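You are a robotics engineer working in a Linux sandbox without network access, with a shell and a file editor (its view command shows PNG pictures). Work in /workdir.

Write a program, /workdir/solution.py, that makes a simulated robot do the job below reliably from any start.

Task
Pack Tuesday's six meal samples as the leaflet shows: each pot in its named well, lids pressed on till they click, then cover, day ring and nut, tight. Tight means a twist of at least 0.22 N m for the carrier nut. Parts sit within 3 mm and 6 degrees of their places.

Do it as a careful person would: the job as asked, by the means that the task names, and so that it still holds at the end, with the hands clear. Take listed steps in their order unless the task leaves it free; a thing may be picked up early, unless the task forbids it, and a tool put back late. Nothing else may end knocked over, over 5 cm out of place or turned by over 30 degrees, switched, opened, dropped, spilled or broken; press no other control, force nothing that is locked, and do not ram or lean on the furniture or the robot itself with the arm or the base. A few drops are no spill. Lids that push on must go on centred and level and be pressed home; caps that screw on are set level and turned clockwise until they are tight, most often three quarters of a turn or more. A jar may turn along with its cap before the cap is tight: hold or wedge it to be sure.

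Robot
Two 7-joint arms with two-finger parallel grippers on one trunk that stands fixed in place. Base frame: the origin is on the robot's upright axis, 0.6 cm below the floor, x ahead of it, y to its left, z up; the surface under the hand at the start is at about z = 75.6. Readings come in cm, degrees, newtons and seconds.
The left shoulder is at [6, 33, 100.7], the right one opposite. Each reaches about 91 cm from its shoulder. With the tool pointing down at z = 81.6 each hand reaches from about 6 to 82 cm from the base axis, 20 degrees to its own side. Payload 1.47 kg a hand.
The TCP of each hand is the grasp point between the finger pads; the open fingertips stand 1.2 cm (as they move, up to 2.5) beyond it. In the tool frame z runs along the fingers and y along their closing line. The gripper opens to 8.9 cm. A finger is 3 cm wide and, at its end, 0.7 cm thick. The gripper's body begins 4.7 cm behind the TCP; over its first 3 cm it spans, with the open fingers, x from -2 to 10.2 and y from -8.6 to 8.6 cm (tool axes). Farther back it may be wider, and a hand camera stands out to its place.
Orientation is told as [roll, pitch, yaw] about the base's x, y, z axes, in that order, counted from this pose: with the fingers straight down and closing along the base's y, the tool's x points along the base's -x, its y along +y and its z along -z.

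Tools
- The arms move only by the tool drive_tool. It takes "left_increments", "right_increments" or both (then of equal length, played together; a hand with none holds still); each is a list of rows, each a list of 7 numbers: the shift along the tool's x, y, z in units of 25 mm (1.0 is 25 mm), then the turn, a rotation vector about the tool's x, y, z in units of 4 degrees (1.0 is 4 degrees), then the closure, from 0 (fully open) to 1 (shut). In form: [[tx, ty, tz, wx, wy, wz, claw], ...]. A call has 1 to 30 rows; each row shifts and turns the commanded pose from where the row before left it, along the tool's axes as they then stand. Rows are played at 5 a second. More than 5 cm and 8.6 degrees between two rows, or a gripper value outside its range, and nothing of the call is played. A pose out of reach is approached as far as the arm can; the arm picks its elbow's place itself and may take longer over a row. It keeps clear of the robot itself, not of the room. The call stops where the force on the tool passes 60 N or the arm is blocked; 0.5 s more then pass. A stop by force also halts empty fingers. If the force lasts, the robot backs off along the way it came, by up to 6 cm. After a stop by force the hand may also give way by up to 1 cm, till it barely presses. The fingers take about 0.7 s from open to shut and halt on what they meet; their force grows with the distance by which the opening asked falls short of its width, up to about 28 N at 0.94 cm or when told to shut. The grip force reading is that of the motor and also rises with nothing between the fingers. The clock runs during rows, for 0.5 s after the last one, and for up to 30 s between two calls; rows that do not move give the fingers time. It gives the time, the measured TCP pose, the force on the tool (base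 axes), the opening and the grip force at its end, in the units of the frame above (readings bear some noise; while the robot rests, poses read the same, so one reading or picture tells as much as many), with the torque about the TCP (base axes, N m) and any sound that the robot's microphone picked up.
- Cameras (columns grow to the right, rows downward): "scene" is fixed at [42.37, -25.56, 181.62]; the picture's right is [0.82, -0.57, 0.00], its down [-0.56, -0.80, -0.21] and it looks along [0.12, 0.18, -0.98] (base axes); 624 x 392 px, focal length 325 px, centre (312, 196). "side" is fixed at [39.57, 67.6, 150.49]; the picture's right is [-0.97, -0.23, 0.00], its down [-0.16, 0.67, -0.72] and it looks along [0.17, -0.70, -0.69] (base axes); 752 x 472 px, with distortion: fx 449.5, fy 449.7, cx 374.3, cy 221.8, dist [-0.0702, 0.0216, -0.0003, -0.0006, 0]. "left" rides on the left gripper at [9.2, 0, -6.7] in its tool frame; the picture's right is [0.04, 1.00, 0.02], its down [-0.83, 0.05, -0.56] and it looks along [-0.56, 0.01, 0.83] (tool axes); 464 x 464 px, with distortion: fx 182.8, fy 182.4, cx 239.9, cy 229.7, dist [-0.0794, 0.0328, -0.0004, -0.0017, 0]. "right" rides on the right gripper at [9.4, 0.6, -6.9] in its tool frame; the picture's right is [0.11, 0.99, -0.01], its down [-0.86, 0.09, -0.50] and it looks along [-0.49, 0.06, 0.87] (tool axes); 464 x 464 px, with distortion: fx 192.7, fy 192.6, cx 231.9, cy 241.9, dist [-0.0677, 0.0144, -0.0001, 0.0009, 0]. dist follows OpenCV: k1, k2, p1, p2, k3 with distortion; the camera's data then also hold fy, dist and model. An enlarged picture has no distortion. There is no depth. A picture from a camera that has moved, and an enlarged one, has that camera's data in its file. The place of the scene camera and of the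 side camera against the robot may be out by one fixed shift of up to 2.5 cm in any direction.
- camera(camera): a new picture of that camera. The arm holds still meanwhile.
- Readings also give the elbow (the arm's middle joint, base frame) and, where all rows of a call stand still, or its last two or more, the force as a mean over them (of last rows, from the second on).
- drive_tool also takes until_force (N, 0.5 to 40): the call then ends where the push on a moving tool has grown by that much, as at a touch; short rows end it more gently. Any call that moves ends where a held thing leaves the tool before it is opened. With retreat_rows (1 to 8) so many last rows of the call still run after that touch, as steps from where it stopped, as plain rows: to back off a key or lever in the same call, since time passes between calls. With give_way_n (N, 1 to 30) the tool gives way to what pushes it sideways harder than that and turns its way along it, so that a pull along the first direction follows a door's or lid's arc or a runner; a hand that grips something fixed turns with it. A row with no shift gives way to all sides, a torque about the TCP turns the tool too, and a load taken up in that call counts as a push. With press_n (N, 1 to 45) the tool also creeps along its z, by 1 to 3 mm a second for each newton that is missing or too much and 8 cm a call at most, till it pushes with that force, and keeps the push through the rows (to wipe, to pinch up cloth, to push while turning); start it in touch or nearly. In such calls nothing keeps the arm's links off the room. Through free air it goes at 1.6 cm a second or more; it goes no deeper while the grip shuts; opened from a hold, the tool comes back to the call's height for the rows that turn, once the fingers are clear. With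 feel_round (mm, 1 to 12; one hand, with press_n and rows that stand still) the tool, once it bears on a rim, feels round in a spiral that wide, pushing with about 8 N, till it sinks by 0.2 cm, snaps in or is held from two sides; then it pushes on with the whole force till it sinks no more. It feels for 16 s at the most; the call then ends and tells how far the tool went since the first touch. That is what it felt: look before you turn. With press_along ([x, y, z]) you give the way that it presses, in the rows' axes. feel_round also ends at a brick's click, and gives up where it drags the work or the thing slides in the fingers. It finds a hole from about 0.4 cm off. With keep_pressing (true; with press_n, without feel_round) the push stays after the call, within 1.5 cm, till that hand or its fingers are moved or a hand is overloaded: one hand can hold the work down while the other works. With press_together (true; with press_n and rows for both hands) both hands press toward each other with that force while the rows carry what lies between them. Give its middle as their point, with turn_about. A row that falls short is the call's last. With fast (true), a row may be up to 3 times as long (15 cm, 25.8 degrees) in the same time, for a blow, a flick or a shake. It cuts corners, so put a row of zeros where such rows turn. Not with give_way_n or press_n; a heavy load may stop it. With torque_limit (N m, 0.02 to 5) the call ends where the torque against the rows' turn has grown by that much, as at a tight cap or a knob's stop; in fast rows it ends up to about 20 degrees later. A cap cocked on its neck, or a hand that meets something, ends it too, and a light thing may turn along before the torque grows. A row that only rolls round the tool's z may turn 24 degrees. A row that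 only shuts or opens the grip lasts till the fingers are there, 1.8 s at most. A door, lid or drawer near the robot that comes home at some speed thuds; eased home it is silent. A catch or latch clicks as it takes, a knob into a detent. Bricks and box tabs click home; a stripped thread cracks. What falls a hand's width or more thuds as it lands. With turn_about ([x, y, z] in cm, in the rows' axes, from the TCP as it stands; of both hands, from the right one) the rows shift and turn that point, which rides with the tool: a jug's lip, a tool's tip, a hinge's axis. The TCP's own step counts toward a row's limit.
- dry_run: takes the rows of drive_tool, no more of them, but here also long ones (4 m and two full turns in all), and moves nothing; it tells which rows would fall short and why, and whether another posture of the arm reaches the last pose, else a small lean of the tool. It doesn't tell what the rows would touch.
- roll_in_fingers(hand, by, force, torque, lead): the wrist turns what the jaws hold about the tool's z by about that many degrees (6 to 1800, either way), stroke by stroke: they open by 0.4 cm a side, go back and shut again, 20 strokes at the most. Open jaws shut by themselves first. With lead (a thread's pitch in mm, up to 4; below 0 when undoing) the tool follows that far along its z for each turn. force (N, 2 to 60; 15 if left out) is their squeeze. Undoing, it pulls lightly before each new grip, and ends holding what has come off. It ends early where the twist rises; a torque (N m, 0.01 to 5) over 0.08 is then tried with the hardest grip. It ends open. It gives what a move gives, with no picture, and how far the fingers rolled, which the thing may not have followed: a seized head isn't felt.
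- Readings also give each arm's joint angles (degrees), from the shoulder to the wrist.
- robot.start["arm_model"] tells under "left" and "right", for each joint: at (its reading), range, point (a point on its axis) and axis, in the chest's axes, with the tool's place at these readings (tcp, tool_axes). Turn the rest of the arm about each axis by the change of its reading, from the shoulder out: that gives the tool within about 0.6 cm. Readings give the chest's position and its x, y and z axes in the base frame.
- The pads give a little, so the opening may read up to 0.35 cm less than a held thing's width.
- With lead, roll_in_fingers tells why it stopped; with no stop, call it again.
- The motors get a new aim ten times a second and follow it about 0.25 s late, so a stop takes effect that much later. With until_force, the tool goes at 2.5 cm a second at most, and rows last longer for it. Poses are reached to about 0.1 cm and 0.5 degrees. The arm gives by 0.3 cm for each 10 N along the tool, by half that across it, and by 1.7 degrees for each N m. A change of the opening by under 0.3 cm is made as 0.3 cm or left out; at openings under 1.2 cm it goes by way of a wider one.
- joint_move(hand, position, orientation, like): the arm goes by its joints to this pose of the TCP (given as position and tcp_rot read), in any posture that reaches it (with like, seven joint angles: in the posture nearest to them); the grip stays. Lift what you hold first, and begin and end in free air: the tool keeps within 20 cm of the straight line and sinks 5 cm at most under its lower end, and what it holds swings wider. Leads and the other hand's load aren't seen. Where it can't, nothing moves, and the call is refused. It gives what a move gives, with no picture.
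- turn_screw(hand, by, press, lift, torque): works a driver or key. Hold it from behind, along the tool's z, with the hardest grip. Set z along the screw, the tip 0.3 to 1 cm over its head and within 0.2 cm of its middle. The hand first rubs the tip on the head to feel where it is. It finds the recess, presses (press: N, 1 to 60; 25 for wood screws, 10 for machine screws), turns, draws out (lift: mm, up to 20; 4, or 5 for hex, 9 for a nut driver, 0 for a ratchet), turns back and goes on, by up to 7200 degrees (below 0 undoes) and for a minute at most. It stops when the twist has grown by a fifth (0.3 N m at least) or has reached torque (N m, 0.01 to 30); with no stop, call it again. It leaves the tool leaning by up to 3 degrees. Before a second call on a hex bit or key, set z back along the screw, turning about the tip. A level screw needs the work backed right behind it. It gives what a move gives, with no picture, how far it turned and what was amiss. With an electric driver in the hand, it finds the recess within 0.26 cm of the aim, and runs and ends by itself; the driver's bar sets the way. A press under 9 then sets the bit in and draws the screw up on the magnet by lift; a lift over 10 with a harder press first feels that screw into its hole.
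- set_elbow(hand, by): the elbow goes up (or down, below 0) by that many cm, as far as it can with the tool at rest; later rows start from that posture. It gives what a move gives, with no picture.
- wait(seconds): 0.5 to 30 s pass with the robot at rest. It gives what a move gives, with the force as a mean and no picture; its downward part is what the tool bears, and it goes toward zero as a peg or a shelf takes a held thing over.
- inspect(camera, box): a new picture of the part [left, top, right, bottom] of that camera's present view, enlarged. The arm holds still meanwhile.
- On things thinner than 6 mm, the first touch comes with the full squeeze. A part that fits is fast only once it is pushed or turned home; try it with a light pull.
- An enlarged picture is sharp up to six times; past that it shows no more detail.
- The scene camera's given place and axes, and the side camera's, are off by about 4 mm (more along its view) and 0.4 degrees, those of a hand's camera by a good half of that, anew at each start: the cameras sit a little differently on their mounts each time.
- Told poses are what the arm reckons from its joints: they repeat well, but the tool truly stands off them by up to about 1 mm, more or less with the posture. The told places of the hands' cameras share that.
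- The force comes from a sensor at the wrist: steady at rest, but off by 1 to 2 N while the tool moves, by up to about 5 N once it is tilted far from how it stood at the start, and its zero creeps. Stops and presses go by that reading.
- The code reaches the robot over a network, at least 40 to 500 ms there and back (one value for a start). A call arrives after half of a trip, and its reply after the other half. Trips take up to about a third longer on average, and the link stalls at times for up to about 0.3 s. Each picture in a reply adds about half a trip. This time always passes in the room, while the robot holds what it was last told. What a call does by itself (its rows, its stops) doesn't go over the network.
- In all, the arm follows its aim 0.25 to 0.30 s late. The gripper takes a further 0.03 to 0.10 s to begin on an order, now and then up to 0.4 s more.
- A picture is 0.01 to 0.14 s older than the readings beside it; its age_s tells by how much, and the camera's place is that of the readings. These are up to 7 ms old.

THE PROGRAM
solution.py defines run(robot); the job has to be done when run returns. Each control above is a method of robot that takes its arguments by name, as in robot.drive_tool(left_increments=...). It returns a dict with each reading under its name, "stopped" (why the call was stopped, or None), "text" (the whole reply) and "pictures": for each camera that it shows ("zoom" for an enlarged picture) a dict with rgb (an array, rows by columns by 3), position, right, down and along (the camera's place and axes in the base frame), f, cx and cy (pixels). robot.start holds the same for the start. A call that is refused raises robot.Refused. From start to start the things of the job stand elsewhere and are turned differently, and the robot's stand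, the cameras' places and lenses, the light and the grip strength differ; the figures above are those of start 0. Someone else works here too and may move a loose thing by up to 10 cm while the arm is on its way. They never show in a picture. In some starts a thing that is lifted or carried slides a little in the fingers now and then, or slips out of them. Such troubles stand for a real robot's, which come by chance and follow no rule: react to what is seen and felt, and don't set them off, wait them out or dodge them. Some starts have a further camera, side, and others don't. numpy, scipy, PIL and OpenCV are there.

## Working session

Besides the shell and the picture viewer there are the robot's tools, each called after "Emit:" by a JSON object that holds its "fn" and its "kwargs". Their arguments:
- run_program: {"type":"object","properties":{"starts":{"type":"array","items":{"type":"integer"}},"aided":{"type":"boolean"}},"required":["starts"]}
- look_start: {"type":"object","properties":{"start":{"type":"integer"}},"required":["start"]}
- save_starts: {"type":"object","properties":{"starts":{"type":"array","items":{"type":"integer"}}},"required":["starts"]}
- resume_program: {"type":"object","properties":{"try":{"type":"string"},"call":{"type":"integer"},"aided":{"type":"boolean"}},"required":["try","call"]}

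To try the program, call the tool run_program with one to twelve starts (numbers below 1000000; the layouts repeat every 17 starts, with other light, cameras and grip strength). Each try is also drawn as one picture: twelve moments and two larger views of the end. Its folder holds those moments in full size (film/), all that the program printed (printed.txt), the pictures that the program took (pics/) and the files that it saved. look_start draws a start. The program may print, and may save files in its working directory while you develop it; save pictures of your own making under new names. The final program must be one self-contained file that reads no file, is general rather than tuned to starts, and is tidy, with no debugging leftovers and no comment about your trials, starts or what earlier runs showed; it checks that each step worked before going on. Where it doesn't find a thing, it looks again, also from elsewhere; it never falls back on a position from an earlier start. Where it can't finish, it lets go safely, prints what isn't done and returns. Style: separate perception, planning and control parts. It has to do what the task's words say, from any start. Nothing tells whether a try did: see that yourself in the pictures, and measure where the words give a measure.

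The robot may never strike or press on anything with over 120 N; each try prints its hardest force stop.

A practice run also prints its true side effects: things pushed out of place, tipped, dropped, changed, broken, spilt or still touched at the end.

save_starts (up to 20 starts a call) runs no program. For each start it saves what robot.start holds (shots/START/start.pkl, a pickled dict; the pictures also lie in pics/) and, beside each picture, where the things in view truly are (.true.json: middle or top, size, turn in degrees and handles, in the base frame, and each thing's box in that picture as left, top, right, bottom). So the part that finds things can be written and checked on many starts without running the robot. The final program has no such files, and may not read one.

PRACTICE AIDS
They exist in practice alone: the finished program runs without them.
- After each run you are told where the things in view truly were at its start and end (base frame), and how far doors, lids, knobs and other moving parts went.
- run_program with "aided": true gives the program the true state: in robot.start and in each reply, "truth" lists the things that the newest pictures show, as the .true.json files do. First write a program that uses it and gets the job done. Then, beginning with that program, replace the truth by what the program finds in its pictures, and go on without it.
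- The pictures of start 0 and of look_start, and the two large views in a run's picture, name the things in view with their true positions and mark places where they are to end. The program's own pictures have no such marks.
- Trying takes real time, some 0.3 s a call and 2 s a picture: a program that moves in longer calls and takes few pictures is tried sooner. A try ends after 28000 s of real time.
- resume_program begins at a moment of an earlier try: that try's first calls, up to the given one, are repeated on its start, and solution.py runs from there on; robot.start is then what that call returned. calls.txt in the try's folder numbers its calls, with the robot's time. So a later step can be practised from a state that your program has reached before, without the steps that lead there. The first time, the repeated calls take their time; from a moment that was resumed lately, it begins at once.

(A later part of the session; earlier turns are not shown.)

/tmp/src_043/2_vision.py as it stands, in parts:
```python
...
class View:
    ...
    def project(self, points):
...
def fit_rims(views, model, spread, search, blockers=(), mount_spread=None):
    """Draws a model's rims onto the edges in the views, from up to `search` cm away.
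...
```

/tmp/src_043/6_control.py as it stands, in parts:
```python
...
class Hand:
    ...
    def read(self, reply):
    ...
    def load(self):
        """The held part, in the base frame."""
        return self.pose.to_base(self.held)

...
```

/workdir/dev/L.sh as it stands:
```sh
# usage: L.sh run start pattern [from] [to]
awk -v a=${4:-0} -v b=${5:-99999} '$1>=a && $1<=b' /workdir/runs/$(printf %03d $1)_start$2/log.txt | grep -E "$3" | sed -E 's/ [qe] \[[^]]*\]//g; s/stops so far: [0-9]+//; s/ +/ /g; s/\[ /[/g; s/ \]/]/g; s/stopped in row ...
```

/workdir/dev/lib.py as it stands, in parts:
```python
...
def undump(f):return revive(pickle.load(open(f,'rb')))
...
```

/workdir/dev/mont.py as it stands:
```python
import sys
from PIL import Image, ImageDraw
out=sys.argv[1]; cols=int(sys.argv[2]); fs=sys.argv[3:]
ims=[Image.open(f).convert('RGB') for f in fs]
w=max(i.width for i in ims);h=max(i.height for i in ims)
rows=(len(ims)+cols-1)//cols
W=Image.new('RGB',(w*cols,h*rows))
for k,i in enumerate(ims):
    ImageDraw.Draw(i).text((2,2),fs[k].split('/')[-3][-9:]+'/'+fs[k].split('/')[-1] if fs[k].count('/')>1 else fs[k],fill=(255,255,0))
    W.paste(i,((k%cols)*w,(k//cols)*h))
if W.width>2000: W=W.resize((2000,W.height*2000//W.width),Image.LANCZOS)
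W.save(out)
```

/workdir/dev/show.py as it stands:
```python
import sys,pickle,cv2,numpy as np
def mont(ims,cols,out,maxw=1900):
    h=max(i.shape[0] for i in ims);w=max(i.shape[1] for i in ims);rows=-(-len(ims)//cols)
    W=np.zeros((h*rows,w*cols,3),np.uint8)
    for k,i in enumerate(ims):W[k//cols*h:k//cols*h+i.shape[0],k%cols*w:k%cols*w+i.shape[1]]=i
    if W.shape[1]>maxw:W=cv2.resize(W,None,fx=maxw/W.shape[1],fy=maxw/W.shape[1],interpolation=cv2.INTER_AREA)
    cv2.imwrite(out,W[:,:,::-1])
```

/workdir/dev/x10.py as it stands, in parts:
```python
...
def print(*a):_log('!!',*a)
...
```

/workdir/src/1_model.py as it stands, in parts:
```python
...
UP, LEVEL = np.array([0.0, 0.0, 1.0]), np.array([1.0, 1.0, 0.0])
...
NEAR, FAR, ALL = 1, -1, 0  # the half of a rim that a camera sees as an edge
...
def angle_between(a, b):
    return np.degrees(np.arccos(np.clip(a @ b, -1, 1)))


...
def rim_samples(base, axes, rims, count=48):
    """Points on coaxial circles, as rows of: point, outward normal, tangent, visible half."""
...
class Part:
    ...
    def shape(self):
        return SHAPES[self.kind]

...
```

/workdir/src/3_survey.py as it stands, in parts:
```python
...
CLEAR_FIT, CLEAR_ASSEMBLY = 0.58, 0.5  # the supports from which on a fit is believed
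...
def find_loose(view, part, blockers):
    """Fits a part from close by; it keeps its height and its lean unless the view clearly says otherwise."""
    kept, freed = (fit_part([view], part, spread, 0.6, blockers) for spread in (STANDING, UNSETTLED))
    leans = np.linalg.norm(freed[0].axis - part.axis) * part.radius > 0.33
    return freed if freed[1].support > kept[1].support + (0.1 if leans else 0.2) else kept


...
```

Emit:
{"fn": "run_program", "kwargs": {"starts": [27,28,29,30,31,32,33], "aided": true}}

```text
start 27: the program ran to its end; ended at 646 s after 226 calls; force stops 0; side effects: none; picture: runs/048_start27/film.png
truly, at the start (base frame, cm): sample carrier middle [54.6, 9.2, 80.2], turned -98.0 degrees; soup sample pot middle [52.9, -8.3, 77.7], turned -117.0 degrees; stew sample pot middle [49.4, 32.2, 77.7], turned 16.0 degrees; peas sample pot middle [52.4, -15.8, 77.7], turned 3.0 degrees; mash sample pot middle [49.7, 26.3, 77.7], turned -84.0 degrees; carrots sample pot middle [50.1, 42.0, 77.7], turned -71.0 degrees; berries sample pot middle [51.9, -21.7, 77.7], turned -80.0 degrees; carrier cover middle [63.9, 32.5, 75.9], turned -74.0 degrees; tuesday ring middle [59.4, -16.0, 75.6], turned 41.0 degrees; sample lid middle [41.7, 26.3, 75.8], turned 170.0 degrees; sample lid middle [41.7, 40.9, 75.8], turned 59.0 degrees; sample lid middle [43.0, 34.3, 75.8], turned -125.0 degrees; sample lid middle [43.0, -22.7, 75.8], turned 62.0 degrees; sample lid middle [46.8, -9.8, 75.8], turned 33.0 degrees; sample lid middle [45.9, -16.3, 75.8], turned -59.0 degrees; carrier nut middle [65.6, -14.6, 75.9], turned 76.0 degrees
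truly, at the end (base frame, cm): sample carrier middle [54.6, 9.2, 80.2], turned -98.0 degrees; soup sample pot middle [52.8, -8.5, 77.7], turned -118.0 degrees; stew sample pot middle [57.0, 24.1, 77.4], turned 101.0 degrees; peas sample pot middle [59.5, 5.3, 78.3], turned -6.0 degrees; mash sample pot middle [40.2, 14.8, 77.2], turned -108.0 degrees; carrots sample pot middle [50.1, 42.0, 77.7], turned -71.0 degrees; berries sample pot middle [51.9, -21.7, 77.7], turned -80.0 degrees; carrier cover middle [64.1, 32.9, 75.9], turned -75.0 degrees; tuesday ring middle [59.4, -16.0, 75.6], turned 41.0 degrees; sample lid middle [41.7, 26.3, 75.8], turned 170.0 degrees; sample lid middle [41.7, 40.9, 75.8], turned 59.0 degrees; sample lid middle [43.0, 34.3, 75.8], turned -125.0 degrees; sample lid middle [43.0, -22.7, 75.8], turned 62.0 degrees; sample lid middle [46.8, -9.8, 75.8], turned 33.0 degrees; sample lid middle [45.9, -16.3, 75.8], turned -59.0 degrees; carrier nut middle [65.6, -14.6, 75.9], turned 76.0 degrees
FAILED stew pot 222
recovered pot

start 28: the program ran to its end; ended at 515 s after 206 calls; force stops 0; side effects: none; picture: runs/048_start28/film.png
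truly, at the start (base frame, cm): sample carrier middle [62.6, 11.5, 82.0], turned -90.0 degrees; soup sample pot middle [59.4, -23.0, 79.2], turned 6.0 degrees; stew sample pot middle [58.3, 44.5, 79.2], turned 133.0 degrees; peas sample pot middle [60.6, 27.2, 79.2], turned -65.0 degrees; mash sample pot middle [61.1, -16.4, 79.2], turned -154.0 degrees; carrots sample pot middle [60.8, -8.2, 79.2], turned 130.0 degrees; berries sample pot middle [60.6, 33.9, 79.2], turned -107.0 degrees; carrier cover middle [72.7, 35.4, 77.2], turned -9.0 degrees; tuesday ring middle [69.5, -16.2, 76.9], turned 24.0 degrees; sample lid middle [52.4, 26.9, 77.1], turned 87.0 degrees; sample lid middle [50.2, 46.6, 77.1], turned -123.0 degrees; sample lid middle [52.0, 36.3, 77.1], turned -41.0 degrees; sample lid middle [51.2, -23.0, 77.1], turned -129.0 degrees; sample lid middle [49.5, -8.2, 77.1], turned 165.0 degrees; sample lid middle [50.6, -15.4, 77.1], turned 27.0 degrees; carrier nut middle [77.7, -11.1, 77.2], turned -23.0 degrees
truly, at the end (base frame, cm): sample carrier middle [62.6, 11.5, 82.0], turned -90.0 degrees; soup sample pot middle [62.7, 18.9, 79.9], turned 139.0 degrees; stew sample pot middle [68.9, 15.0, 79.9], turned 103.0 degrees; peas sample pot middle [68.8, 7.8, 79.9], turned -88.0 degrees; mash sample pot middle [62.5, 4.3, 79.9], turned -119.0 degrees; carrots sample pot middle [56.1, 8.0, 79.9], turned 136.0 degrees; berries sample pot middle [56.3, 15.2, 79.9], turned -143.0 degrees; carrier cover middle [72.7, 35.4, 77.2], turned -9.0 degrees; tuesday ring middle [69.5, -16.2, 76.9], turned 24.0 degrees; sample lid middle [52.4, 26.9, 77.1], turned 87.0 degrees; sample lid middle [50.2, 46.6, 77.1], turned -123.0 degrees; sample lid middle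 [52.0, 36.3, 77.1], turned -41.0 degrees; sample lid middle [51.2, -23.0, 77.1], turned -129.0 degrees; sample lid middle [48.7, -11.2, 77.1], turned 173.0 degrees; sample lid middle [51.1, -16.7, 77.1], turned 33.0 degrees; carrier nut middle [77.7, -11.1, 77.2], turned -23.0 degrees
recovered pot pot

start 29: the program ran to its end; ended at 919 s after 347 calls; force stops 0; side effects: none; picture: runs/048_start29/film.png
truly, at the start (base frame, cm): sample carrier middle [56.9, 16.1, 81.4], turned -90.0 degrees; soup sample pot middle [54.8, 47.1, 78.9], turned -116.0 degrees; stew sample pot middle [57.1, -17.7, 78.9], turned 140.0 degrees; peas sample pot middle [55.9, -11.8, 78.9], turned -125.0 degrees; mash sample pot middle [56.6, 33.4, 78.9], turned -11.0 degrees; carrots sample pot middle [58.0, -6.3, 78.9], turned -36.0 degrees; berries sample pot middle [54.0, 40.9, 78.9], turned -18.0 degrees; carrier cover middle [65.9, 43.2, 77.1], turned -28.0 degrees; tuesday ring middle [62.5, -11.5, 76.9], turned -71.0 degrees; sample lid middle [48.5, 30.8, 77.0], turned -37.0 degrees; sample lid middle [48.2, 45.0, 77.0], turned 0.0 degrees; sample lid middle [46.7, 38.4, 77.0], turned -54.0 degrees; sample lid middle [48.3, -19.7, 77.0], turned 84.0 degrees; sample lid middle [50.5, -3.0, 77.0], turned 65.0 degrees; sample lid middle [47.6, -12.4, 77.0], turned -59.0 degrees; carrier nut middle [72.0, -8.9, 77.1], turned 137.0 degrees
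truly, at the end (base frame, cm): sample carrier middle [56.9, 16.2, 81.4], turned -90.0 degrees; soup sample pot middle [57.0, 22.6, 79.6], turned 175.0 degrees; stew sample pot middle [62.5, 19.3, 79.6], turned 103.0 degrees; peas sample pot middle [62.4, 12.9, 79.6], turned 174.0 degrees; mash sample pot middle [56.8, 9.7, 79.6], turned -77.0 degrees; carrots sample pot middle [51.4, 12.9, 79.6], turned -21.0 degrees; berries sample pot middle [51.3, 19.5, 79.6], turned 33.0 degrees; carrier cover middle [67.9, 44.1, 77.2], turned -48.0 degrees; tuesday ring middle [62.5, -11.6, 76.9], turned -71.0 degrees; sample lid middle [48.8, 29.1, 77.0], turned -22.0 degrees; sample lid middle [48.1, 45.0, 77.0], turned 0.0 degrees; sample lid middle [45.6, 39.7, 77.0], turned -53.0 degrees; sample lid middle [48.4, -19.8, 77.0], turned 84.0 degrees; sample lid middle [50.4, -3.1, 77.0], turned 65.0 degrees; sample lid middle [47.6, -12.5, 77.0], turned -59.0 degrees; carrier nut middle [72.0, -9.0, 77.1], turned 137.0 degrees
recovered pot pot pot pot pot

start 30: the program ran to its end; ended at 938 s after 351 calls; force stops 0; side effects: samples mash on the floor; picture: runs/048_start30/film.png
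truly, at the start (base frame, cm): sample carrier middle [48.8, -3.4, 81.0], turned -101.0 degrees; soup sample pot middle [46.9, -33.9, 78.5], turned -126.0 degrees; stew sample pot middle [45.2, -26.4, 78.5], turned 160.0 degrees; peas sample pot middle [48.5, -19.2, 78.5], turned -120.0 degrees; mash sample pot middle [50.7, 24.1, 78.5], turned 154.0 degrees; carrots sample pot middle [50.0, 15.6, 78.5], turned 165.0 degrees; berries sample pot middle [51.9, 30.5, 78.5], turned -144.0 degrees; carrier cover middle [62.6, 22.5, 76.7], turned 55.0 degrees; tuesday ring middle [55.5, -26.7, 76.4], turned -72.0 degrees; sample lid middle [42.1, 13.5, 76.6], turned 58.0 degrees; sample lid middle [43.6, 31.0, 76.6], turned 112.0 degrees; sample lid middle [43.2, 22.9, 76.6], turned -42.0 degrees; sample lid middle [39.9, -35.2, 76.6], turned -56.0 degrees; sample lid middle [37.6, -19.5, 76.6], turned -12.0 degrees; sample lid middle [37.4, -26.4, 76.6], turned 15.0 degrees; carrier nut middle [60.5, -22.5, 76.7], turned -59.0 degrees
truly, at the end (base frame, cm): sample carrier middle [48.6, -3.1, 81.0], turned -107.0 degrees; soup sample pot middle [50.4, 3.1, 79.2], turned -103.0 degrees; stew sample pot middle [55.0, -1.5, 79.2], turned 106.0 degrees; peas sample pot middle [53.1, -7.8, 79.2], turned 88.0 degrees; mash sample pot middle [33.1, -9.3, 3.0], turned -20.0 degrees; carrots sample pot middle [42.2, -4.6, 79.2], turned 154.0 degrees; berries sample pot middle [44.1, 1.6, 79.2], turned 149.0 degrees; carrier cover middle [62.6, 22.5, 76.7], turned 55.0 degrees; tuesday ring middle [55.5, -26.7, 76.4], turned -72.0 degrees; sample lid middle [42.0, 13.6, 76.6], turned 58.0 degrees; sample lid middle [43.6, 31.0, 76.6], turned 112.0 degrees; sample lid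 middle [43.2, 22.9, 76.6], turned -42.0 degrees; sample lid middle [39.9, -35.2, 76.6], turned -56.0 degrees; sample lid middle [37.6, -19.5, 76.6], turned -12.0 degrees; sample lid middle [37.4, -26.4, 76.6], turned 15.0 degrees; carrier nut middle [60.5, -22.5, 76.7], turned -59.0 degrees
FAILED mash pot 349
recovered pot pot pot pot

start 31: the program ran to its end; ended at 1203 s after 377 calls; force stops 0; side effects: none; picture: runs/048_start31/film.png
truly, at the start (base frame, cm): sample carrier middle [54.8, 1.8, 82.0], turned -87.0 degrees; soup sample pot middle [47.8, 37.3, 79.3], turned -144.0 degrees; stew sample pot middle [52.3, 19.8, 79.3], turned -120.0 degrees; peas sample pot middle [56.3, -30.3, 79.3], turned -153.0 degrees; mash sample pot middle [49.5, 26.9, 79.3], turned 24.0 degrees; carrots sample pot middle [56.1, -15.0, 79.3], turned 67.0 degrees; berries sample pot middle [54.2, -23.1, 79.3], turned 9.0 degrees; carrier cover middle [63.2, 28.1, 77.3], turned 154.0 degrees; tuesday ring middle [63.7, -24.6, 77.0], turned 68.0 degrees; sample lid middle [41.7, 19.5, 77.2], turned -3.0 degrees; sample lid middle [40.4, 37.3, 77.2], turned -159.0 degrees; sample lid middle [40.8, 27.6, 77.2], turned -164.0 degrees; sample lid middle [49.0, -32.5, 77.2], turned 111.0 degrees; sample lid middle [47.2, -14.9, 77.2], turned -167.0 degrees; sample lid middle [46.3, -25.0, 77.2], turned 16.0 degrees; carrier nut middle [73.2, -20.8, 77.3], turned -95.0 degrees
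truly, at the end (base frame, cm): sample carrier middle [54.8, 1.8, 82.0], turned -87.0 degrees; soup sample pot middle [54.5, 8.8, 80.0], turned -102.0 degrees; stew sample pot middle [60.8, 5.6, 80.0], turned -119.0 degrees; peas sample pot middle [61.3, -1.5, 80.0], turned -157.0 degrees; mash sample pot middle [49.5, 26.9, 79.3], turned 24.0 degrees; carrots sample pot middle [47.4, -8.7, 79.3], turned 0.0 degrees; berries sample pot middle [48.5, 5.1, 80.0], turned 25.0 degrees; carrier cover middle [63.2, 28.1, 77.3], turned 154.0 degrees; tuesday ring middle [63.7, -24.7, 77.0], turned 68.0 degrees; sample lid middle [41.7, 19.5, 77.2], turned -3.0 degrees; sample lid middle [40.4, 37.3, 77.2], turned -159.0 degrees; sample lid middle [40.8, 27.6, 77.2], turned -164.0 degrees; sample lid middle [45.9, -32.7, 77.2], turned 116.0 degrees; sample lid middle [51.9, -24.0, 77.2], turned -162.0 degrees; sample lid middle [46.2, -26.4, 77.2], turned 8.0 degrees; carrier nut middle [73.2, -20.9, 77.3], turned -95.0 degrees
FAILED carrots pot 374
recovered pot pot

start 32: the program ran to its end; ended at 1417 s after 485 calls; force stops 0; side effects: samples soup on the floor; picture: runs/048_start32/film.png
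truly, at the start (base frame, cm): sample carrier middle [66.0, 10.1, 80.4], turned -106.0 degrees; soup sample pot middle [62.9, -17.3, 77.9], turned 99.0 degrees; stew sample pot middle [57.4, 34.2, 77.9], turned -174.0 degrees; peas sample pot middle [61.4, 39.7, 77.9], turned 133.0 degrees; mash sample pot middle [56.4, 27.7, 77.9], turned -176.0 degrees; carrots sample pot middle [65.0, -25.1, 77.9], turned -15.0 degrees; berries sample pot middle [59.5, -10.3, 77.9], turned -122.0 degrees; carrier cover middle [70.3, 32.6, 76.2], turned -7.0 degrees; tuesday ring middle [69.8, -15.1, 75.9], turned 112.0 degrees; sample lid middle [49.7, 27.1, 76.0], turned 146.0 degrees; sample lid middle [49.9, 42.4, 76.0], turned 76.0 degrees; sample lid middle [50.3, 35.3, 76.0], turned -158.0 degrees; sample lid middle [56.7, -25.4, 76.0], turned 116.0 degrees; sample lid middle [51.2, -11.9, 76.0], turned 107.0 degrees; sample lid middle [55.5, -18.8, 76.0], turned 74.0 degrees; carrier nut middle [74.8, -10.0, 76.2], turned 177.0 degrees
truly, at the end (base frame, cm): sample carrier middle [66.0, 10.0, 80.4], turned -106.0 degrees; soup sample pot middle [44.5, -31.6, 2.2], turned 3.0 degrees; stew sample pot middle [72.2, 11.5, 78.6], turned 150.0 degrees; peas sample pot middle [70.6, 5.4, 78.6], turned 169.0 degrees; mash sample pot middle [64.2, 3.8, 78.6], turned 162.0 degrees; carrots sample pot middle [71.3, -20.6, 77.6], turned -99.0 degrees; berries sample pot middle [61.6, 14.6, 78.6], turned -68.0 degrees; carrier cover middle [70.3, 32.6, 76.2], turned -7.0 degrees; tuesday ring middle [55.7, -0.7, 75.4], turned 127.0 degrees; sample lid middle [49.7, 27.1, 76.0], turned 146.0 degrees; sample lid middle [49.8, 42.4, 76.0], turned 76.0 degrees; sample lid middle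 [50.3, 35.3, 76.0], turned -158.0 degrees; sample lid middle [56.7, -25.4, 76.0], turned 116.0 degrees; sample lid middle [51.3, -11.9, 76.0], turned 107.0 degrees; sample lid middle [55.5, -18.8, 76.0], turned 74.0 degrees; carrier nut middle [74.8, -10.0, 76.2], turned 177.0 degrees
FAILED soup pot 252
FAILED carrots pot 412
recovered pot pot pot

start 33: the program ran to its end; ended at 844 s after 317 calls; force stops 0; side effects: samples mash on the floor; picture: runs/048_start33/film.png
truly, at the start (base frame, cm): sample carrier middle [47.3, 10.3, 81.6], turned -97.0 degrees; soup sample pot middle [45.6, -5.5, 78.8], turned 171.0 degrees; stew sample pot middle [42.4, 34.9, 78.8], turned -102.0 degrees; peas sample pot middle [41.7, -22.1, 78.8], turned -15.0 degrees; mash sample pot middle [44.7, 26.1, 78.8], turned -77.0 degrees; carrots sample pot middle [41.3, 45.6, 78.8], turned -173.0 degrees; berries sample pot middle [42.9, -12.9, 78.8], turned -18.0 degrees; carrier cover middle [56.6, -21.4, 76.8], turned -147.0 degrees; tuesday ring middle [55.1, 34.3, 76.5], turned -6.0 degrees; sample lid middle [32.3, -22.1, 76.7], turned -28.0 degrees; sample lid middle [35.2, -7.3, 76.7], turned 76.0 degrees; sample lid middle [34.4, -15.4, 76.7], turned -2.0 degrees; sample lid middle [36.3, 26.6, 76.7], turned -8.0 degrees; sample lid middle [34.0, 43.7, 76.7], turned 93.0 degrees; sample lid middle [33.1, 34.1, 76.7], turned -86.0 degrees; carrier nut middle [61.1, 41.0, 76.8], turned 2.0 degrees
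truly, at the end (base frame, cm): sample carrier middle [47.3, 10.3, 81.6], turned -97.0 degrees; soup sample pot middle [48.3, 17.3, 79.5], turned -169.0 degrees; stew sample pot middle [53.9, 13.0, 79.5], turned -125.0 degrees; peas sample pot middle [53.0, 6.0, 79.5], turned 30.0 degrees; mash sample pot middle [87.4, 21.5, 2.9], turned -158.0 degrees; carrots sample pot middle [40.7, 7.4, 79.5], turned -87.0 degrees; berries sample pot middle [41.6, 14.6, 79.5], turned 6.0 degrees; carrier cover middle [56.6, -21.4, 76.8], turned -147.0 degrees; tuesday ring middle [55.1, 34.3, 76.5], turned -6.0 degrees; sample lid middle [32.3, -22.1, 76.7], turned -28.0 degrees; sample lid middle [35.2, -7.3, 76.7], turned 76.0 degrees; sample lid middle [34.4, -15.4, 76.7], turned -2.0 degrees; sample lid middle [36.3, 27.0, 76.7], turned -8.0 degrees; sample lid middle [34.0, 43.7, 76.7], turned 93.0 degrees; sample lid middle [33.1, 34.1, 76.7], turned -86.0 degrees; carrier nut middle [61.1, 41.0, 76.8], turned 2.0 degrees
FAILED mash pot 316
recovered pot pot
```

```bash
cd /workdir && for s in "27 222" "31 374" "32 412"; do set -- $s; echo "=== $1"; n=$(awk -v b=$2 '$1<=b' runs/048_start$1/log.txt | grep DROPPED | tail -1 | awk '{print $1}');  W=140 bash dev/L.sh 48 $1 '!!|TRUE|FALLEN|PLAN' $((n)) $2 | grep -v "soup sample pot .44"; done; for s in "30 349" "32 252" "33 316"; do set -- $s; echo "=== $1"; n=$(awk -v b=$2 '$1<=b' runs/048_start$1/log.txt | grep DROPPED | tail -1 | awk '{print $1}');  W=140 bash dev/L.sh 48 $1 '!!|TRUE|FALLEN|PLAN|part_way' $((n)) $2 | head -4; done
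```

```text
=== 27
111 256 !! DROPPED stew pot 5 15
111 256 !! Setback: test drop.
132 295 TRUE stew sample pot [57.0, 24.1, 77.4] tilt 89
136 315 FALLEN stew pot (array([57.05, 24.23, 77.22]), 90, 0.73)
136 315 !! Setback: no hand can bring the stew pot to its place.
157 384 TRUE stew sample pot [57.0, 24.1, 77.4] tilt 89
160 398 FALLEN stew pot (array([57. , 24.29, 77.27]), 91, 0.69)
160 398 PLAN stew pot left cost 0.0 tilt 0 spins 135 130 [49.65 26.37 75.13] [40.14 14.93 74.71] False
172 450 !! Setback: no hand can bring the stew pot to its place.
193 493 TRUE stew sample pot [57.0, 24.1, 77.4] tilt 89
196 509 FALLEN stew pot (array([57.03, 24.26, 77.28]), 91, 0.73)
196 509 !! Setback: no hand can bring the stew pot to its place.
217 579 TRUE stew sample pot [57.0, 24.1, 77.4] tilt 89
222 602 FALLEN stew pot (array([57.08, 24.21, 77.25]), 91, 0.71)
222 602 !! Setback: no hand can bring the stew pot to its place.
=== 31
265 817 !! DROPPED carrots pot 7 14
265 817 !! Setback: test drop.
284 855 TRUE carrots sample pot [47.4, -8.7, 79.3] tilt 65
286 865 FALLEN carrots pot (array([47.55, -8.64, 79.33]), 65, 0.71)
286 865 PLAN carrots pot left cost 2.5 tilt 37 spins 108 94 [46.31 -10.93 78.1] [48.9 -2.01 77.2] True
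289 900 !! Setback: the fingers met something on their way down to the carrots pot.
310 941 TRUE carrots sample pot [47.4, -8.7, 79.3] tilt 65
313 958 FALLEN carrots pot (array([47.52, -8.61, 79.21]), 65, 0.71)
313 958 PLAN carrots pot left cost 2.5 tilt 37 spins 107 129 [46.25 -10.88 77.99] [48.95 -2.04 77.2] True
317 995 !! Setback: the fingers met something on their way down to the carrots pot.
338 1036 TRUE carrots sample pot [47.4, -8.7, 79.3] tilt 65
341 1051 FALLEN carrots pot (array([47.54, -8.63, 79.25]), 65, 0.73)
341 1051 PLAN carrots pot left cost 3.0 tilt 37 spins 108 94 [46.28 -10.91 78.04] [48.88 -2. 77.2] True
345 1088 !! Setback: the fingers met something on their way down to the carrots pot.
367 1135 TRUE carrots sample pot [47.4, -8.7, 79.3] tilt 65
369 1146 FALLEN carrots pot (array([47.53, -8.62, 79.23]), 65, 0.75)
369 1146 PLAN carrots pot left cost 3.0 tilt 37 spins 108 141 [46.29 -10.9 78.01] [48.87 -2.02 77.2] True
374 1193 !! Setback: the fingers met something on their way down to the carrots pot.
=== 32
297 830 !! DROPPED carrots pot 3 20
297 830 !! Setback: test drop.
318 870 TRUE carrots sample pot [71.3, -20.6, 77.6] tilt 89
320 881 FALLEN carrots pot (array([71.35, -20.63, 77.68]), 90, 0.66)
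320 881 PLAN carrots pot right cost 0.7 tilt 0 spins 64 69 [69.54 -14.85 75.41] [55.62 -0.74 74.96] False
333 937 !! Setback: no hand can bring the carrots pot to its place.
354 981 TRUE carrots sample pot [71.3, -20.6, 77.6] tilt 89
356 992 FALLEN carrots pot (array([59.27, 8.86, 78.12]), 15, 0.75)
356 992 PLAN carrots pot left cost 0.5 tilt 15 spins 67 90 [59.91 9.04 75.61] [59.83 8.53 76.03] True
358 1024 !! Setback: the carrots pot isn't where it was.
379 1064 TRUE carrots sample pot [71.3, -20.6, 77.6] tilt 89
382 1079 FALLEN carrots pot (array([59.34, 8.4 , 78.24]), 29, 0.63)
382 1079 PLAN carrots pot left cost 0.7 tilt 29 spins 43 60 [60.49 7.9 75.97] [59.88 8.54 76.03] True
384 1112 !! Setback: the carrots pot isn't where it was.
405 1154 TRUE carrots sample pot [71.3, -20.6, 77.6] tilt 89
410 1178 FALLEN carrots pot (array([60.02, 8.41, 77.51]), 24, 0.72)
410 1178 PLAN carrots pot left cost 1.2 tilt 17 spins 227 234 [61.03 8.11 75.13] [59.81 8.51 76.03] True
412 1210 !! Setback: the carrots pot isn't where it was.
=== 30
262 612 l part_way<bring [46.05 5.05 92.46] F [-0.3 -0.2 0.2] Tz -0.01 w 5.63 heard: thud
262 612 !! DROPPED mash pot 10 22
262 612 !! Setback: test drop.
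281 646 TRUE peas sample pot [53.1, -7.8, 79.2] tilt 180
=== 32
148 354 l part_way<bring [61.31 -3.79 89.66] F [-0.3 0.3 0.2] Tz -0.01 w 5.61
148 354 !! DROPPED soup pot 9 27
148 354 !! Setback: test drop.
170 398 TRUE soup sample pot [44.5, -31.6, 2.2] tilt 89
=== 33
231 536 l part_way<bring [44.79 24.01 97.49] F [0.3 0.9 0.3] Tz 0.0 w 6.16 heard: thud
231 536 !! DROPPED mash pot 5 21
231 536 !! Setback: test drop.
251 571 TRUE mash sample pot [54.2, 10.8, 2.9] tilt 89
```

```bash
cd /workdir && W=140 bash dev/L.sh 48 30 '!!|TRUE|FALLEN|PLAN|FIT' 55 125 | head -24; grep -E "TRUE .*pot .*tilt 1[2-8][0-9]" runs/*/log.txt | awk '{print $1,$4,$NF}' | sed 's/log.txt:[0-9]*//' | sort | uniq -c; ls runs/048_start30/*_loose.jpg | head -4; ls runs/048_start30/*_find_seated.jpg | head -3; ls runs/048_start31/*_loose.jpg | tail -4;  W=170 bash dev/L.sh 48 31 'pick' 286 317
```

```text
 58 136 PLAN peas pot right cost 0.0 tilt 0 spins 72 70 [48.45 -19.16 75.91] [53.74 -7.69 76.54] True
 60 147 FIT pick peas pot [-0. -0.03 0.] lean 0.0 sup 0.86 153 [48.44 -19.2 75.91]
 65 158 !! DROPPED peas pot 9 11
 65 158 !! Setback: test drop.
 86 195 TRUE peas sample pot [50.9, -13.9, 79.3] tilt 177
 89 211 FIT find_seated peas pot [-0.12 0.03 -0.02 -0. -0. 0.] sup 0.24 134 [53.51 -7.67 76.55]
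 89 211 FIT check_seat peas pot [-0.43 0.66 1.04 3.96 1.52 -0.01] sup 0.33 150 [53.13 -6.86 77.62]
 89 211 FALLEN peas pot (array([50.84, -13.94, 79.38]), 2, 0.72)
 89 211 PLAN peas pot right cost 0.0 tilt 2 spins 71 70 [50.78 -14.02 76.74] [53.63 -7.7 76.54] True
 91 243 FIT pick peas pot [-0.05 0.07 0.01] lean 1.9 sup 0.60 150 [50.74 -13.95 76.75]
 97 254 FIT held peas pot [0.1 -0.07 -0.29] turn 3.2 sup 0.62 142
103 279 FIT held peas pot [0.12 0.06 -0.04] turn 0.8 sup 0.65 137
109 304 FIT held peas pot [-0.24 0.01 0.41] turn 2.2 sup 0.63 140
114 312 FIT find_seated peas pot [-0.07 0.09 0.02 0. 0. -0.] sup 0.64 132 [52.87 -7.71 76.58]
114 312 FIT check_seat peas pot [-0.06 0.1 0.07 -1.03 -1.52 -0.] sup 0.74 130 [52.95 -7.75 76.63]
114 312 PLAN stew pot right cost 0.3 tilt 0 spins 70 147 [45.06 -26.35 75.99] [54.81 -1.55 76.54] True
116 315 FIT pick stew pot [-0.01 -0. -0.04] lean 0.0 sup 0.81 153 [45.05 -26.35 75.94]
122 329 FIT held stew pot [-0.06 -0.02 0.07] turn 0.3 sup 0.82 146
      9 runs/026_start2/ soup 180
      1 runs/026_start8/ TRUE 180
      8 runs/026_start8/ peas 144
      1 runs/026_start8/ peas 145
      1 runs/026_start8/ peas 168
      1 runs/026_start8/ peas 180
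      1 runs/048_start30/ TRUE 177
      4 runs/048_start30/ mash 180
      7 runs/048_start30/ peas 180
runs/048_start30/060_loose.jpg
runs/048_start30/091_loose.jpg
runs/048_start30/116_loose.jpg
runs/048_start30/130_loose.jpg
runs/048_start30/089_find_seated.jpg
runs/048_start30/114_find_seated.jpg
runs/048_start30/128_find_seated.jpg
runs/048_start31/288_loose.jpg
runs/048_start31/315_loose.jpg
runs/048_start31/343_loose.jpg
runs/048_start31/372_loose.jpg
287 898 l travel<pick [49.01 -6.82 85.68] F [0.2 0.2 0.7] Tz 0.01 w 5.89
288 898 FIT pick carrots pot [-0.05 0.07 -0.05] lean 64.8 sup 0.88 159 [46.26 -10.85 78.05]
289 900 l feel<pick [48.88 -6.52 84.3] F [0. -0.6 0.9] Tz -0.01 w 5.89 TOUCH 4
314 991 l travel<pick [49.03 -6.78 85.54] F [0. -0.2 1.2] Tz 0.0 w 5.89
315 991 FIT pick carrots pot [-0.02 0.05 -0.] lean 64.9 sup 0.91 158 [46.23 -10.83 77.99]
316 993 l feel<pick [48.92 -6.73 84.06] F [-1.2 -3.3 4.3] Tz -0.09 w 5.89
317 995 l feel<pick [48.97 -6.73 83.94] F [-1.3 -1.9 2.6] Tz 0.0 w 5.89 TOUCH 4
```

```bash
cd /workdir && python dev/mont.py /tmp/a.png 3 runs/048_start30/060_loose.jpg runs/048_start30/091_loose.jpg runs/048_start31/288_loose.jpg && cat > /tmp/v.py <<'E'
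exec(open('/workdir/dev/lib.py').read())
ims=[]
for f,p in (('048_start27/193',[57.0, 24.1, 77.4]),('048_start31/284',[47.4, -8.7, 79.3]),('048_start32/354',[71.3, -20.6, 77.6])):
    views,scene,names=undump(f'/workdir/runs/{f}_survey.pkl')
    p=np.array(p);sc=[]
    for v in views:
        u=v.project(p[None])[0];h,w=v.picture['rgb'].shape[:2]
        sc.append(min(u[0],u[1],w-u[0],h-u[1]))
    ims.append(cv2.resize(views[np.argmax(sc)].picture['rgb'],(464,464)))
a=cv2.imread('/tmp/a.png')
cv2.imwrite('/tmp/b.png',np.vstack([cv2.resize(a,(1392,464)),np.hstack(ims)[:,:,::-1]]))
E
python /tmp/v.py
```

```text
(no output)
```

View /tmp/b.png

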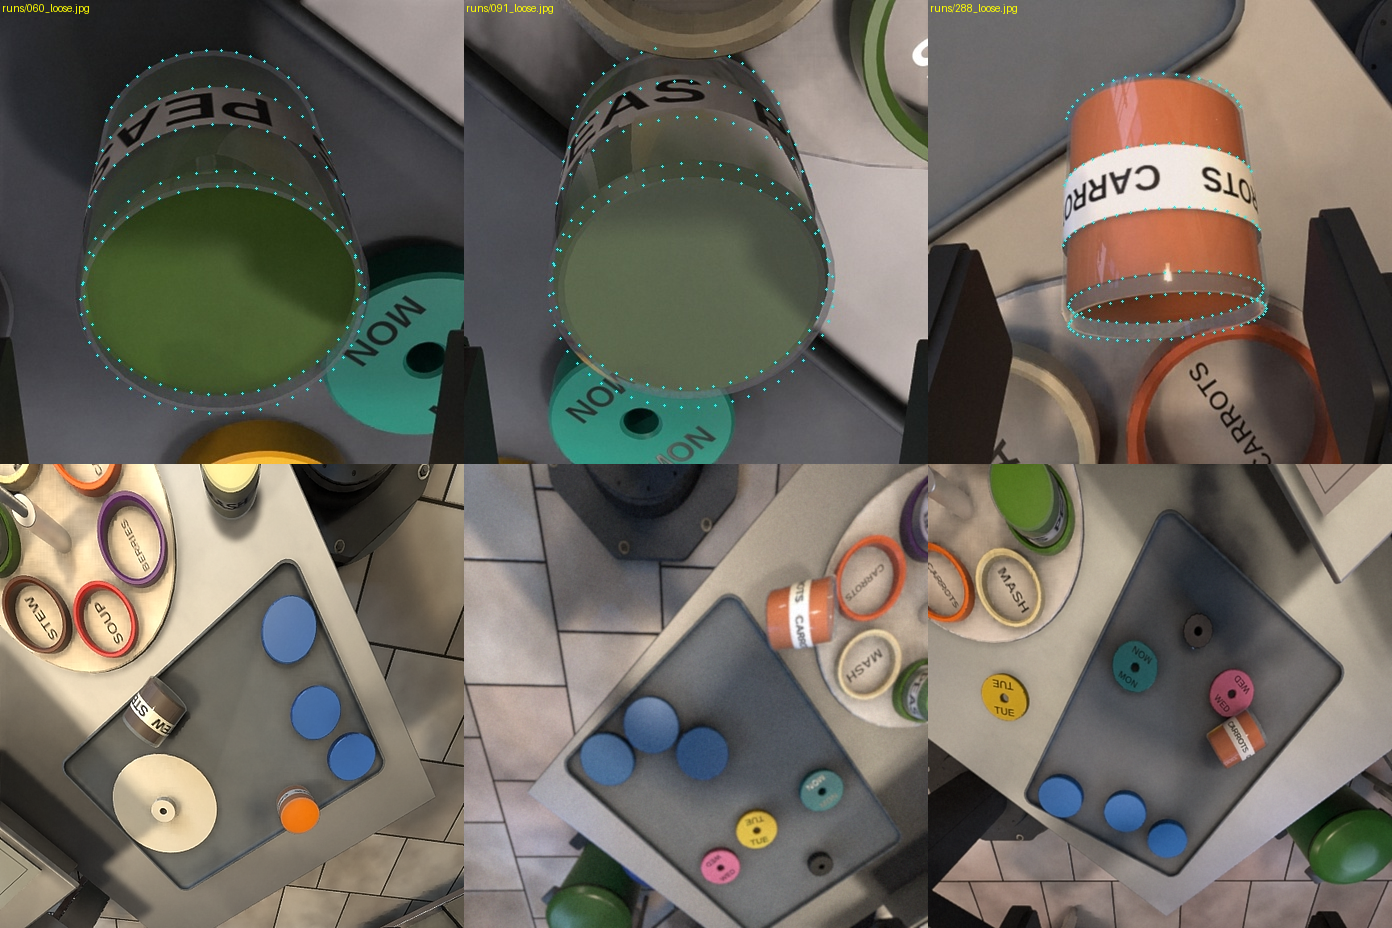

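```bash
cd /workdir && cat > /tmp/u.py <<'E'
exec(open('/workdir/dev/lib.py').read())
import pickle
R=[]
fs=sorted(glob.glob('/workdir/runs/0[234]*/*_loose.pkl'))
for f in fs[int(sys.argv[1])::2]:
    try:view,part,bl=undump(f)
    except Exception as e:continue
    if part.kind!='pot':continue
    seen,fit=find_loose(view,part,bl)
    if fit.support<CLEAR_FIT:continue
    k=seen.scale
    rims=rim_samples(seen.base,seen.axes,[(2.55*k,5.87*k,ALL),(2.64*k,3.7*k,NEAR),(2.645*k,2.0*k,NEAR),(2.5*k,.5*k,NEAR)])
    f2=max((fit_rims([view],lambda s:rims+np.r_[s,np.zeros(7)],[.2]*3,r,bl) for r in (.2,.4)),key=lambda x:x.support)
    R.append((f[14:],part.name,round(angle_between(seen.axis,UP)),round(float(fit.support),2),round(float(f2.support),2)))
pickle.dump(R,open(f'/tmp/u{sys.argv[1]}.pkl','wb'))
E
export OMP_NUM_THREADS=1 OPENBLAS_NUM_THREADS=1; (timeout 550 python /tmp/u.py 0 & timeout 550 python /tmp/u.py 1; wait); python - <<'E'
import pickle,numpy as np
R=pickle.load(open('/tmp/u0.pkl','rb'))+pickle.load(open('/tmp/u1.pkl','rb'));print(len(R))
R.sort(key=lambda r:r[3]-r[4])
for r in R[:14]:print(r)
print(np.quantile([r[3]-r[4] for r in R],[.01,.05,.5,.95]),np.quantile([r[3] for r in R],[.01,.05,.5,.95]))
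E
```

```text
308
('042_start5/128_loose.pkl', 'peas pot', 0, 0.63, 0.78)
('048_start30/091_loose.pkl', 'peas pot', 2, 0.6, 0.74)
('042_start4/132_loose.pkl', 'peas pot', 0, 0.6, 0.72)
('048_start29/225_loose.pkl', 'soup pot', 88, 0.87, 0.91)
('043_start22/152_loose.pkl', 'stew pot', 0, 0.84, 0.86)
('045_start20/120_loose.pkl', 'soup pot', 91, 0.95, 0.97)
('048_start33/198_loose.pkl', 'carrots pot', 91, 0.82, 0.84)
('036_start68004/074_loose.pkl', 'stew pot', 0, 0.92, 0.94)
('043_start21/135_loose.pkl', 'stew pot', 0, 0.92, 0.94)
('048_start30/116_loose.pkl', 'stew pot', 0, 0.81, 0.83)
('043_start23/212_loose.pkl', 'berries pot', 0, 0.79, 0.8)
('046_start23/106_loose.pkl', 'berries pot', 0, 0.89, 0.9)
('043_start23/238_loose.pkl', 'berries pot', 0, 0.79, 0.8)
('043_start21/118_loose.pkl', 'peas pot', 94, 0.82, 0.81)
[-0.0386  0.01    0.13    0.2   ] [0.6321 0.79   0.9    0.95  ]
```

```bash
cd /workdir && python dev/mont.py /tmp/a.png 2 runs/042_start5/128_loose.jpg runs/042_start4/132_loose.jpg; W=120 bash dev/L.sh 42 5 '!!|PLAN|turn_over' 100 160 | head -20
```

```text
110 264 !! peas pot left upright True
111 270 l travel<turn_over [42.17 5.27 96.8] F [-0.8 -2.2 -0.5] Tz 0.15 w 5.13
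113 277 r travel<turn_over [42.42 -8.69 96.82] F [0.5 -0.2 -0.3] Tz 0.18 w 6.88
114 278 r travel<turn_over [42.73 -7.3 96.62] F [0.1 0.1 -0.8] Tz 0.13 w 6.88
115 284 r feel<turn_over [42.26 0.58 96.88] F [0. 0. -0.2] Tz 0.11 w 6.88
117 286 l set_fingers<turn_over [42.12 5.26 96.8] F [-0.6 -2.5 0.2] Tz 0.13 w 6.83
118 288 l shift<turn_over [42.05 13.2 96.75] F [-0.5 -2.4 0.4] Tz 0.11 w 6.83
132 317 !! peas pot right upright True
133 322 r travel<turn_over [42.07 -5.26 96.65] F [0.3 -0.3 -0.9] Tz 0.14 w 5.13
135 329 l travel<turn_over [42.58 7.31 96.73] F [-0.2 -2.3 -0.2] Tz 0.03 w 6.83
136 335 l feel<turn_over [41.86 -0.54 96.65] F [-0.3 -2.3 0.1] Tz 0.04 w 6.83
138 337 r set_fingers<turn_over [42.07 -5.25 96.65] F [0.2 0. -0.2] Tz 0.12 w 6.88
139 340 r shift<turn_over [41.47 -13.15 96.67] F [0.6 0. -0.2] Tz 0.18 w 6.88
154 371 !! lid left upright True
155 377 l travel<turn_over [41.98 2.37 96.63] F [-0.9 -2.7 0.] Tz 0.16 w 6.0
157 384 r travel<turn_over [41.87 -8.54 96.71] F [-0.1 -0.4 -0.3] Tz 0.09 w 7.59
158 385 r travel<turn_over [42.15 -7.18 96.71] F [0.1 -0.2 -0.2] Tz 0.13 w 7.59
159 390 r feel<turn_over [42.05 -0.83 96.6] F [0.4 -0.1 -0.1] Tz 0.16 w 7.59
```

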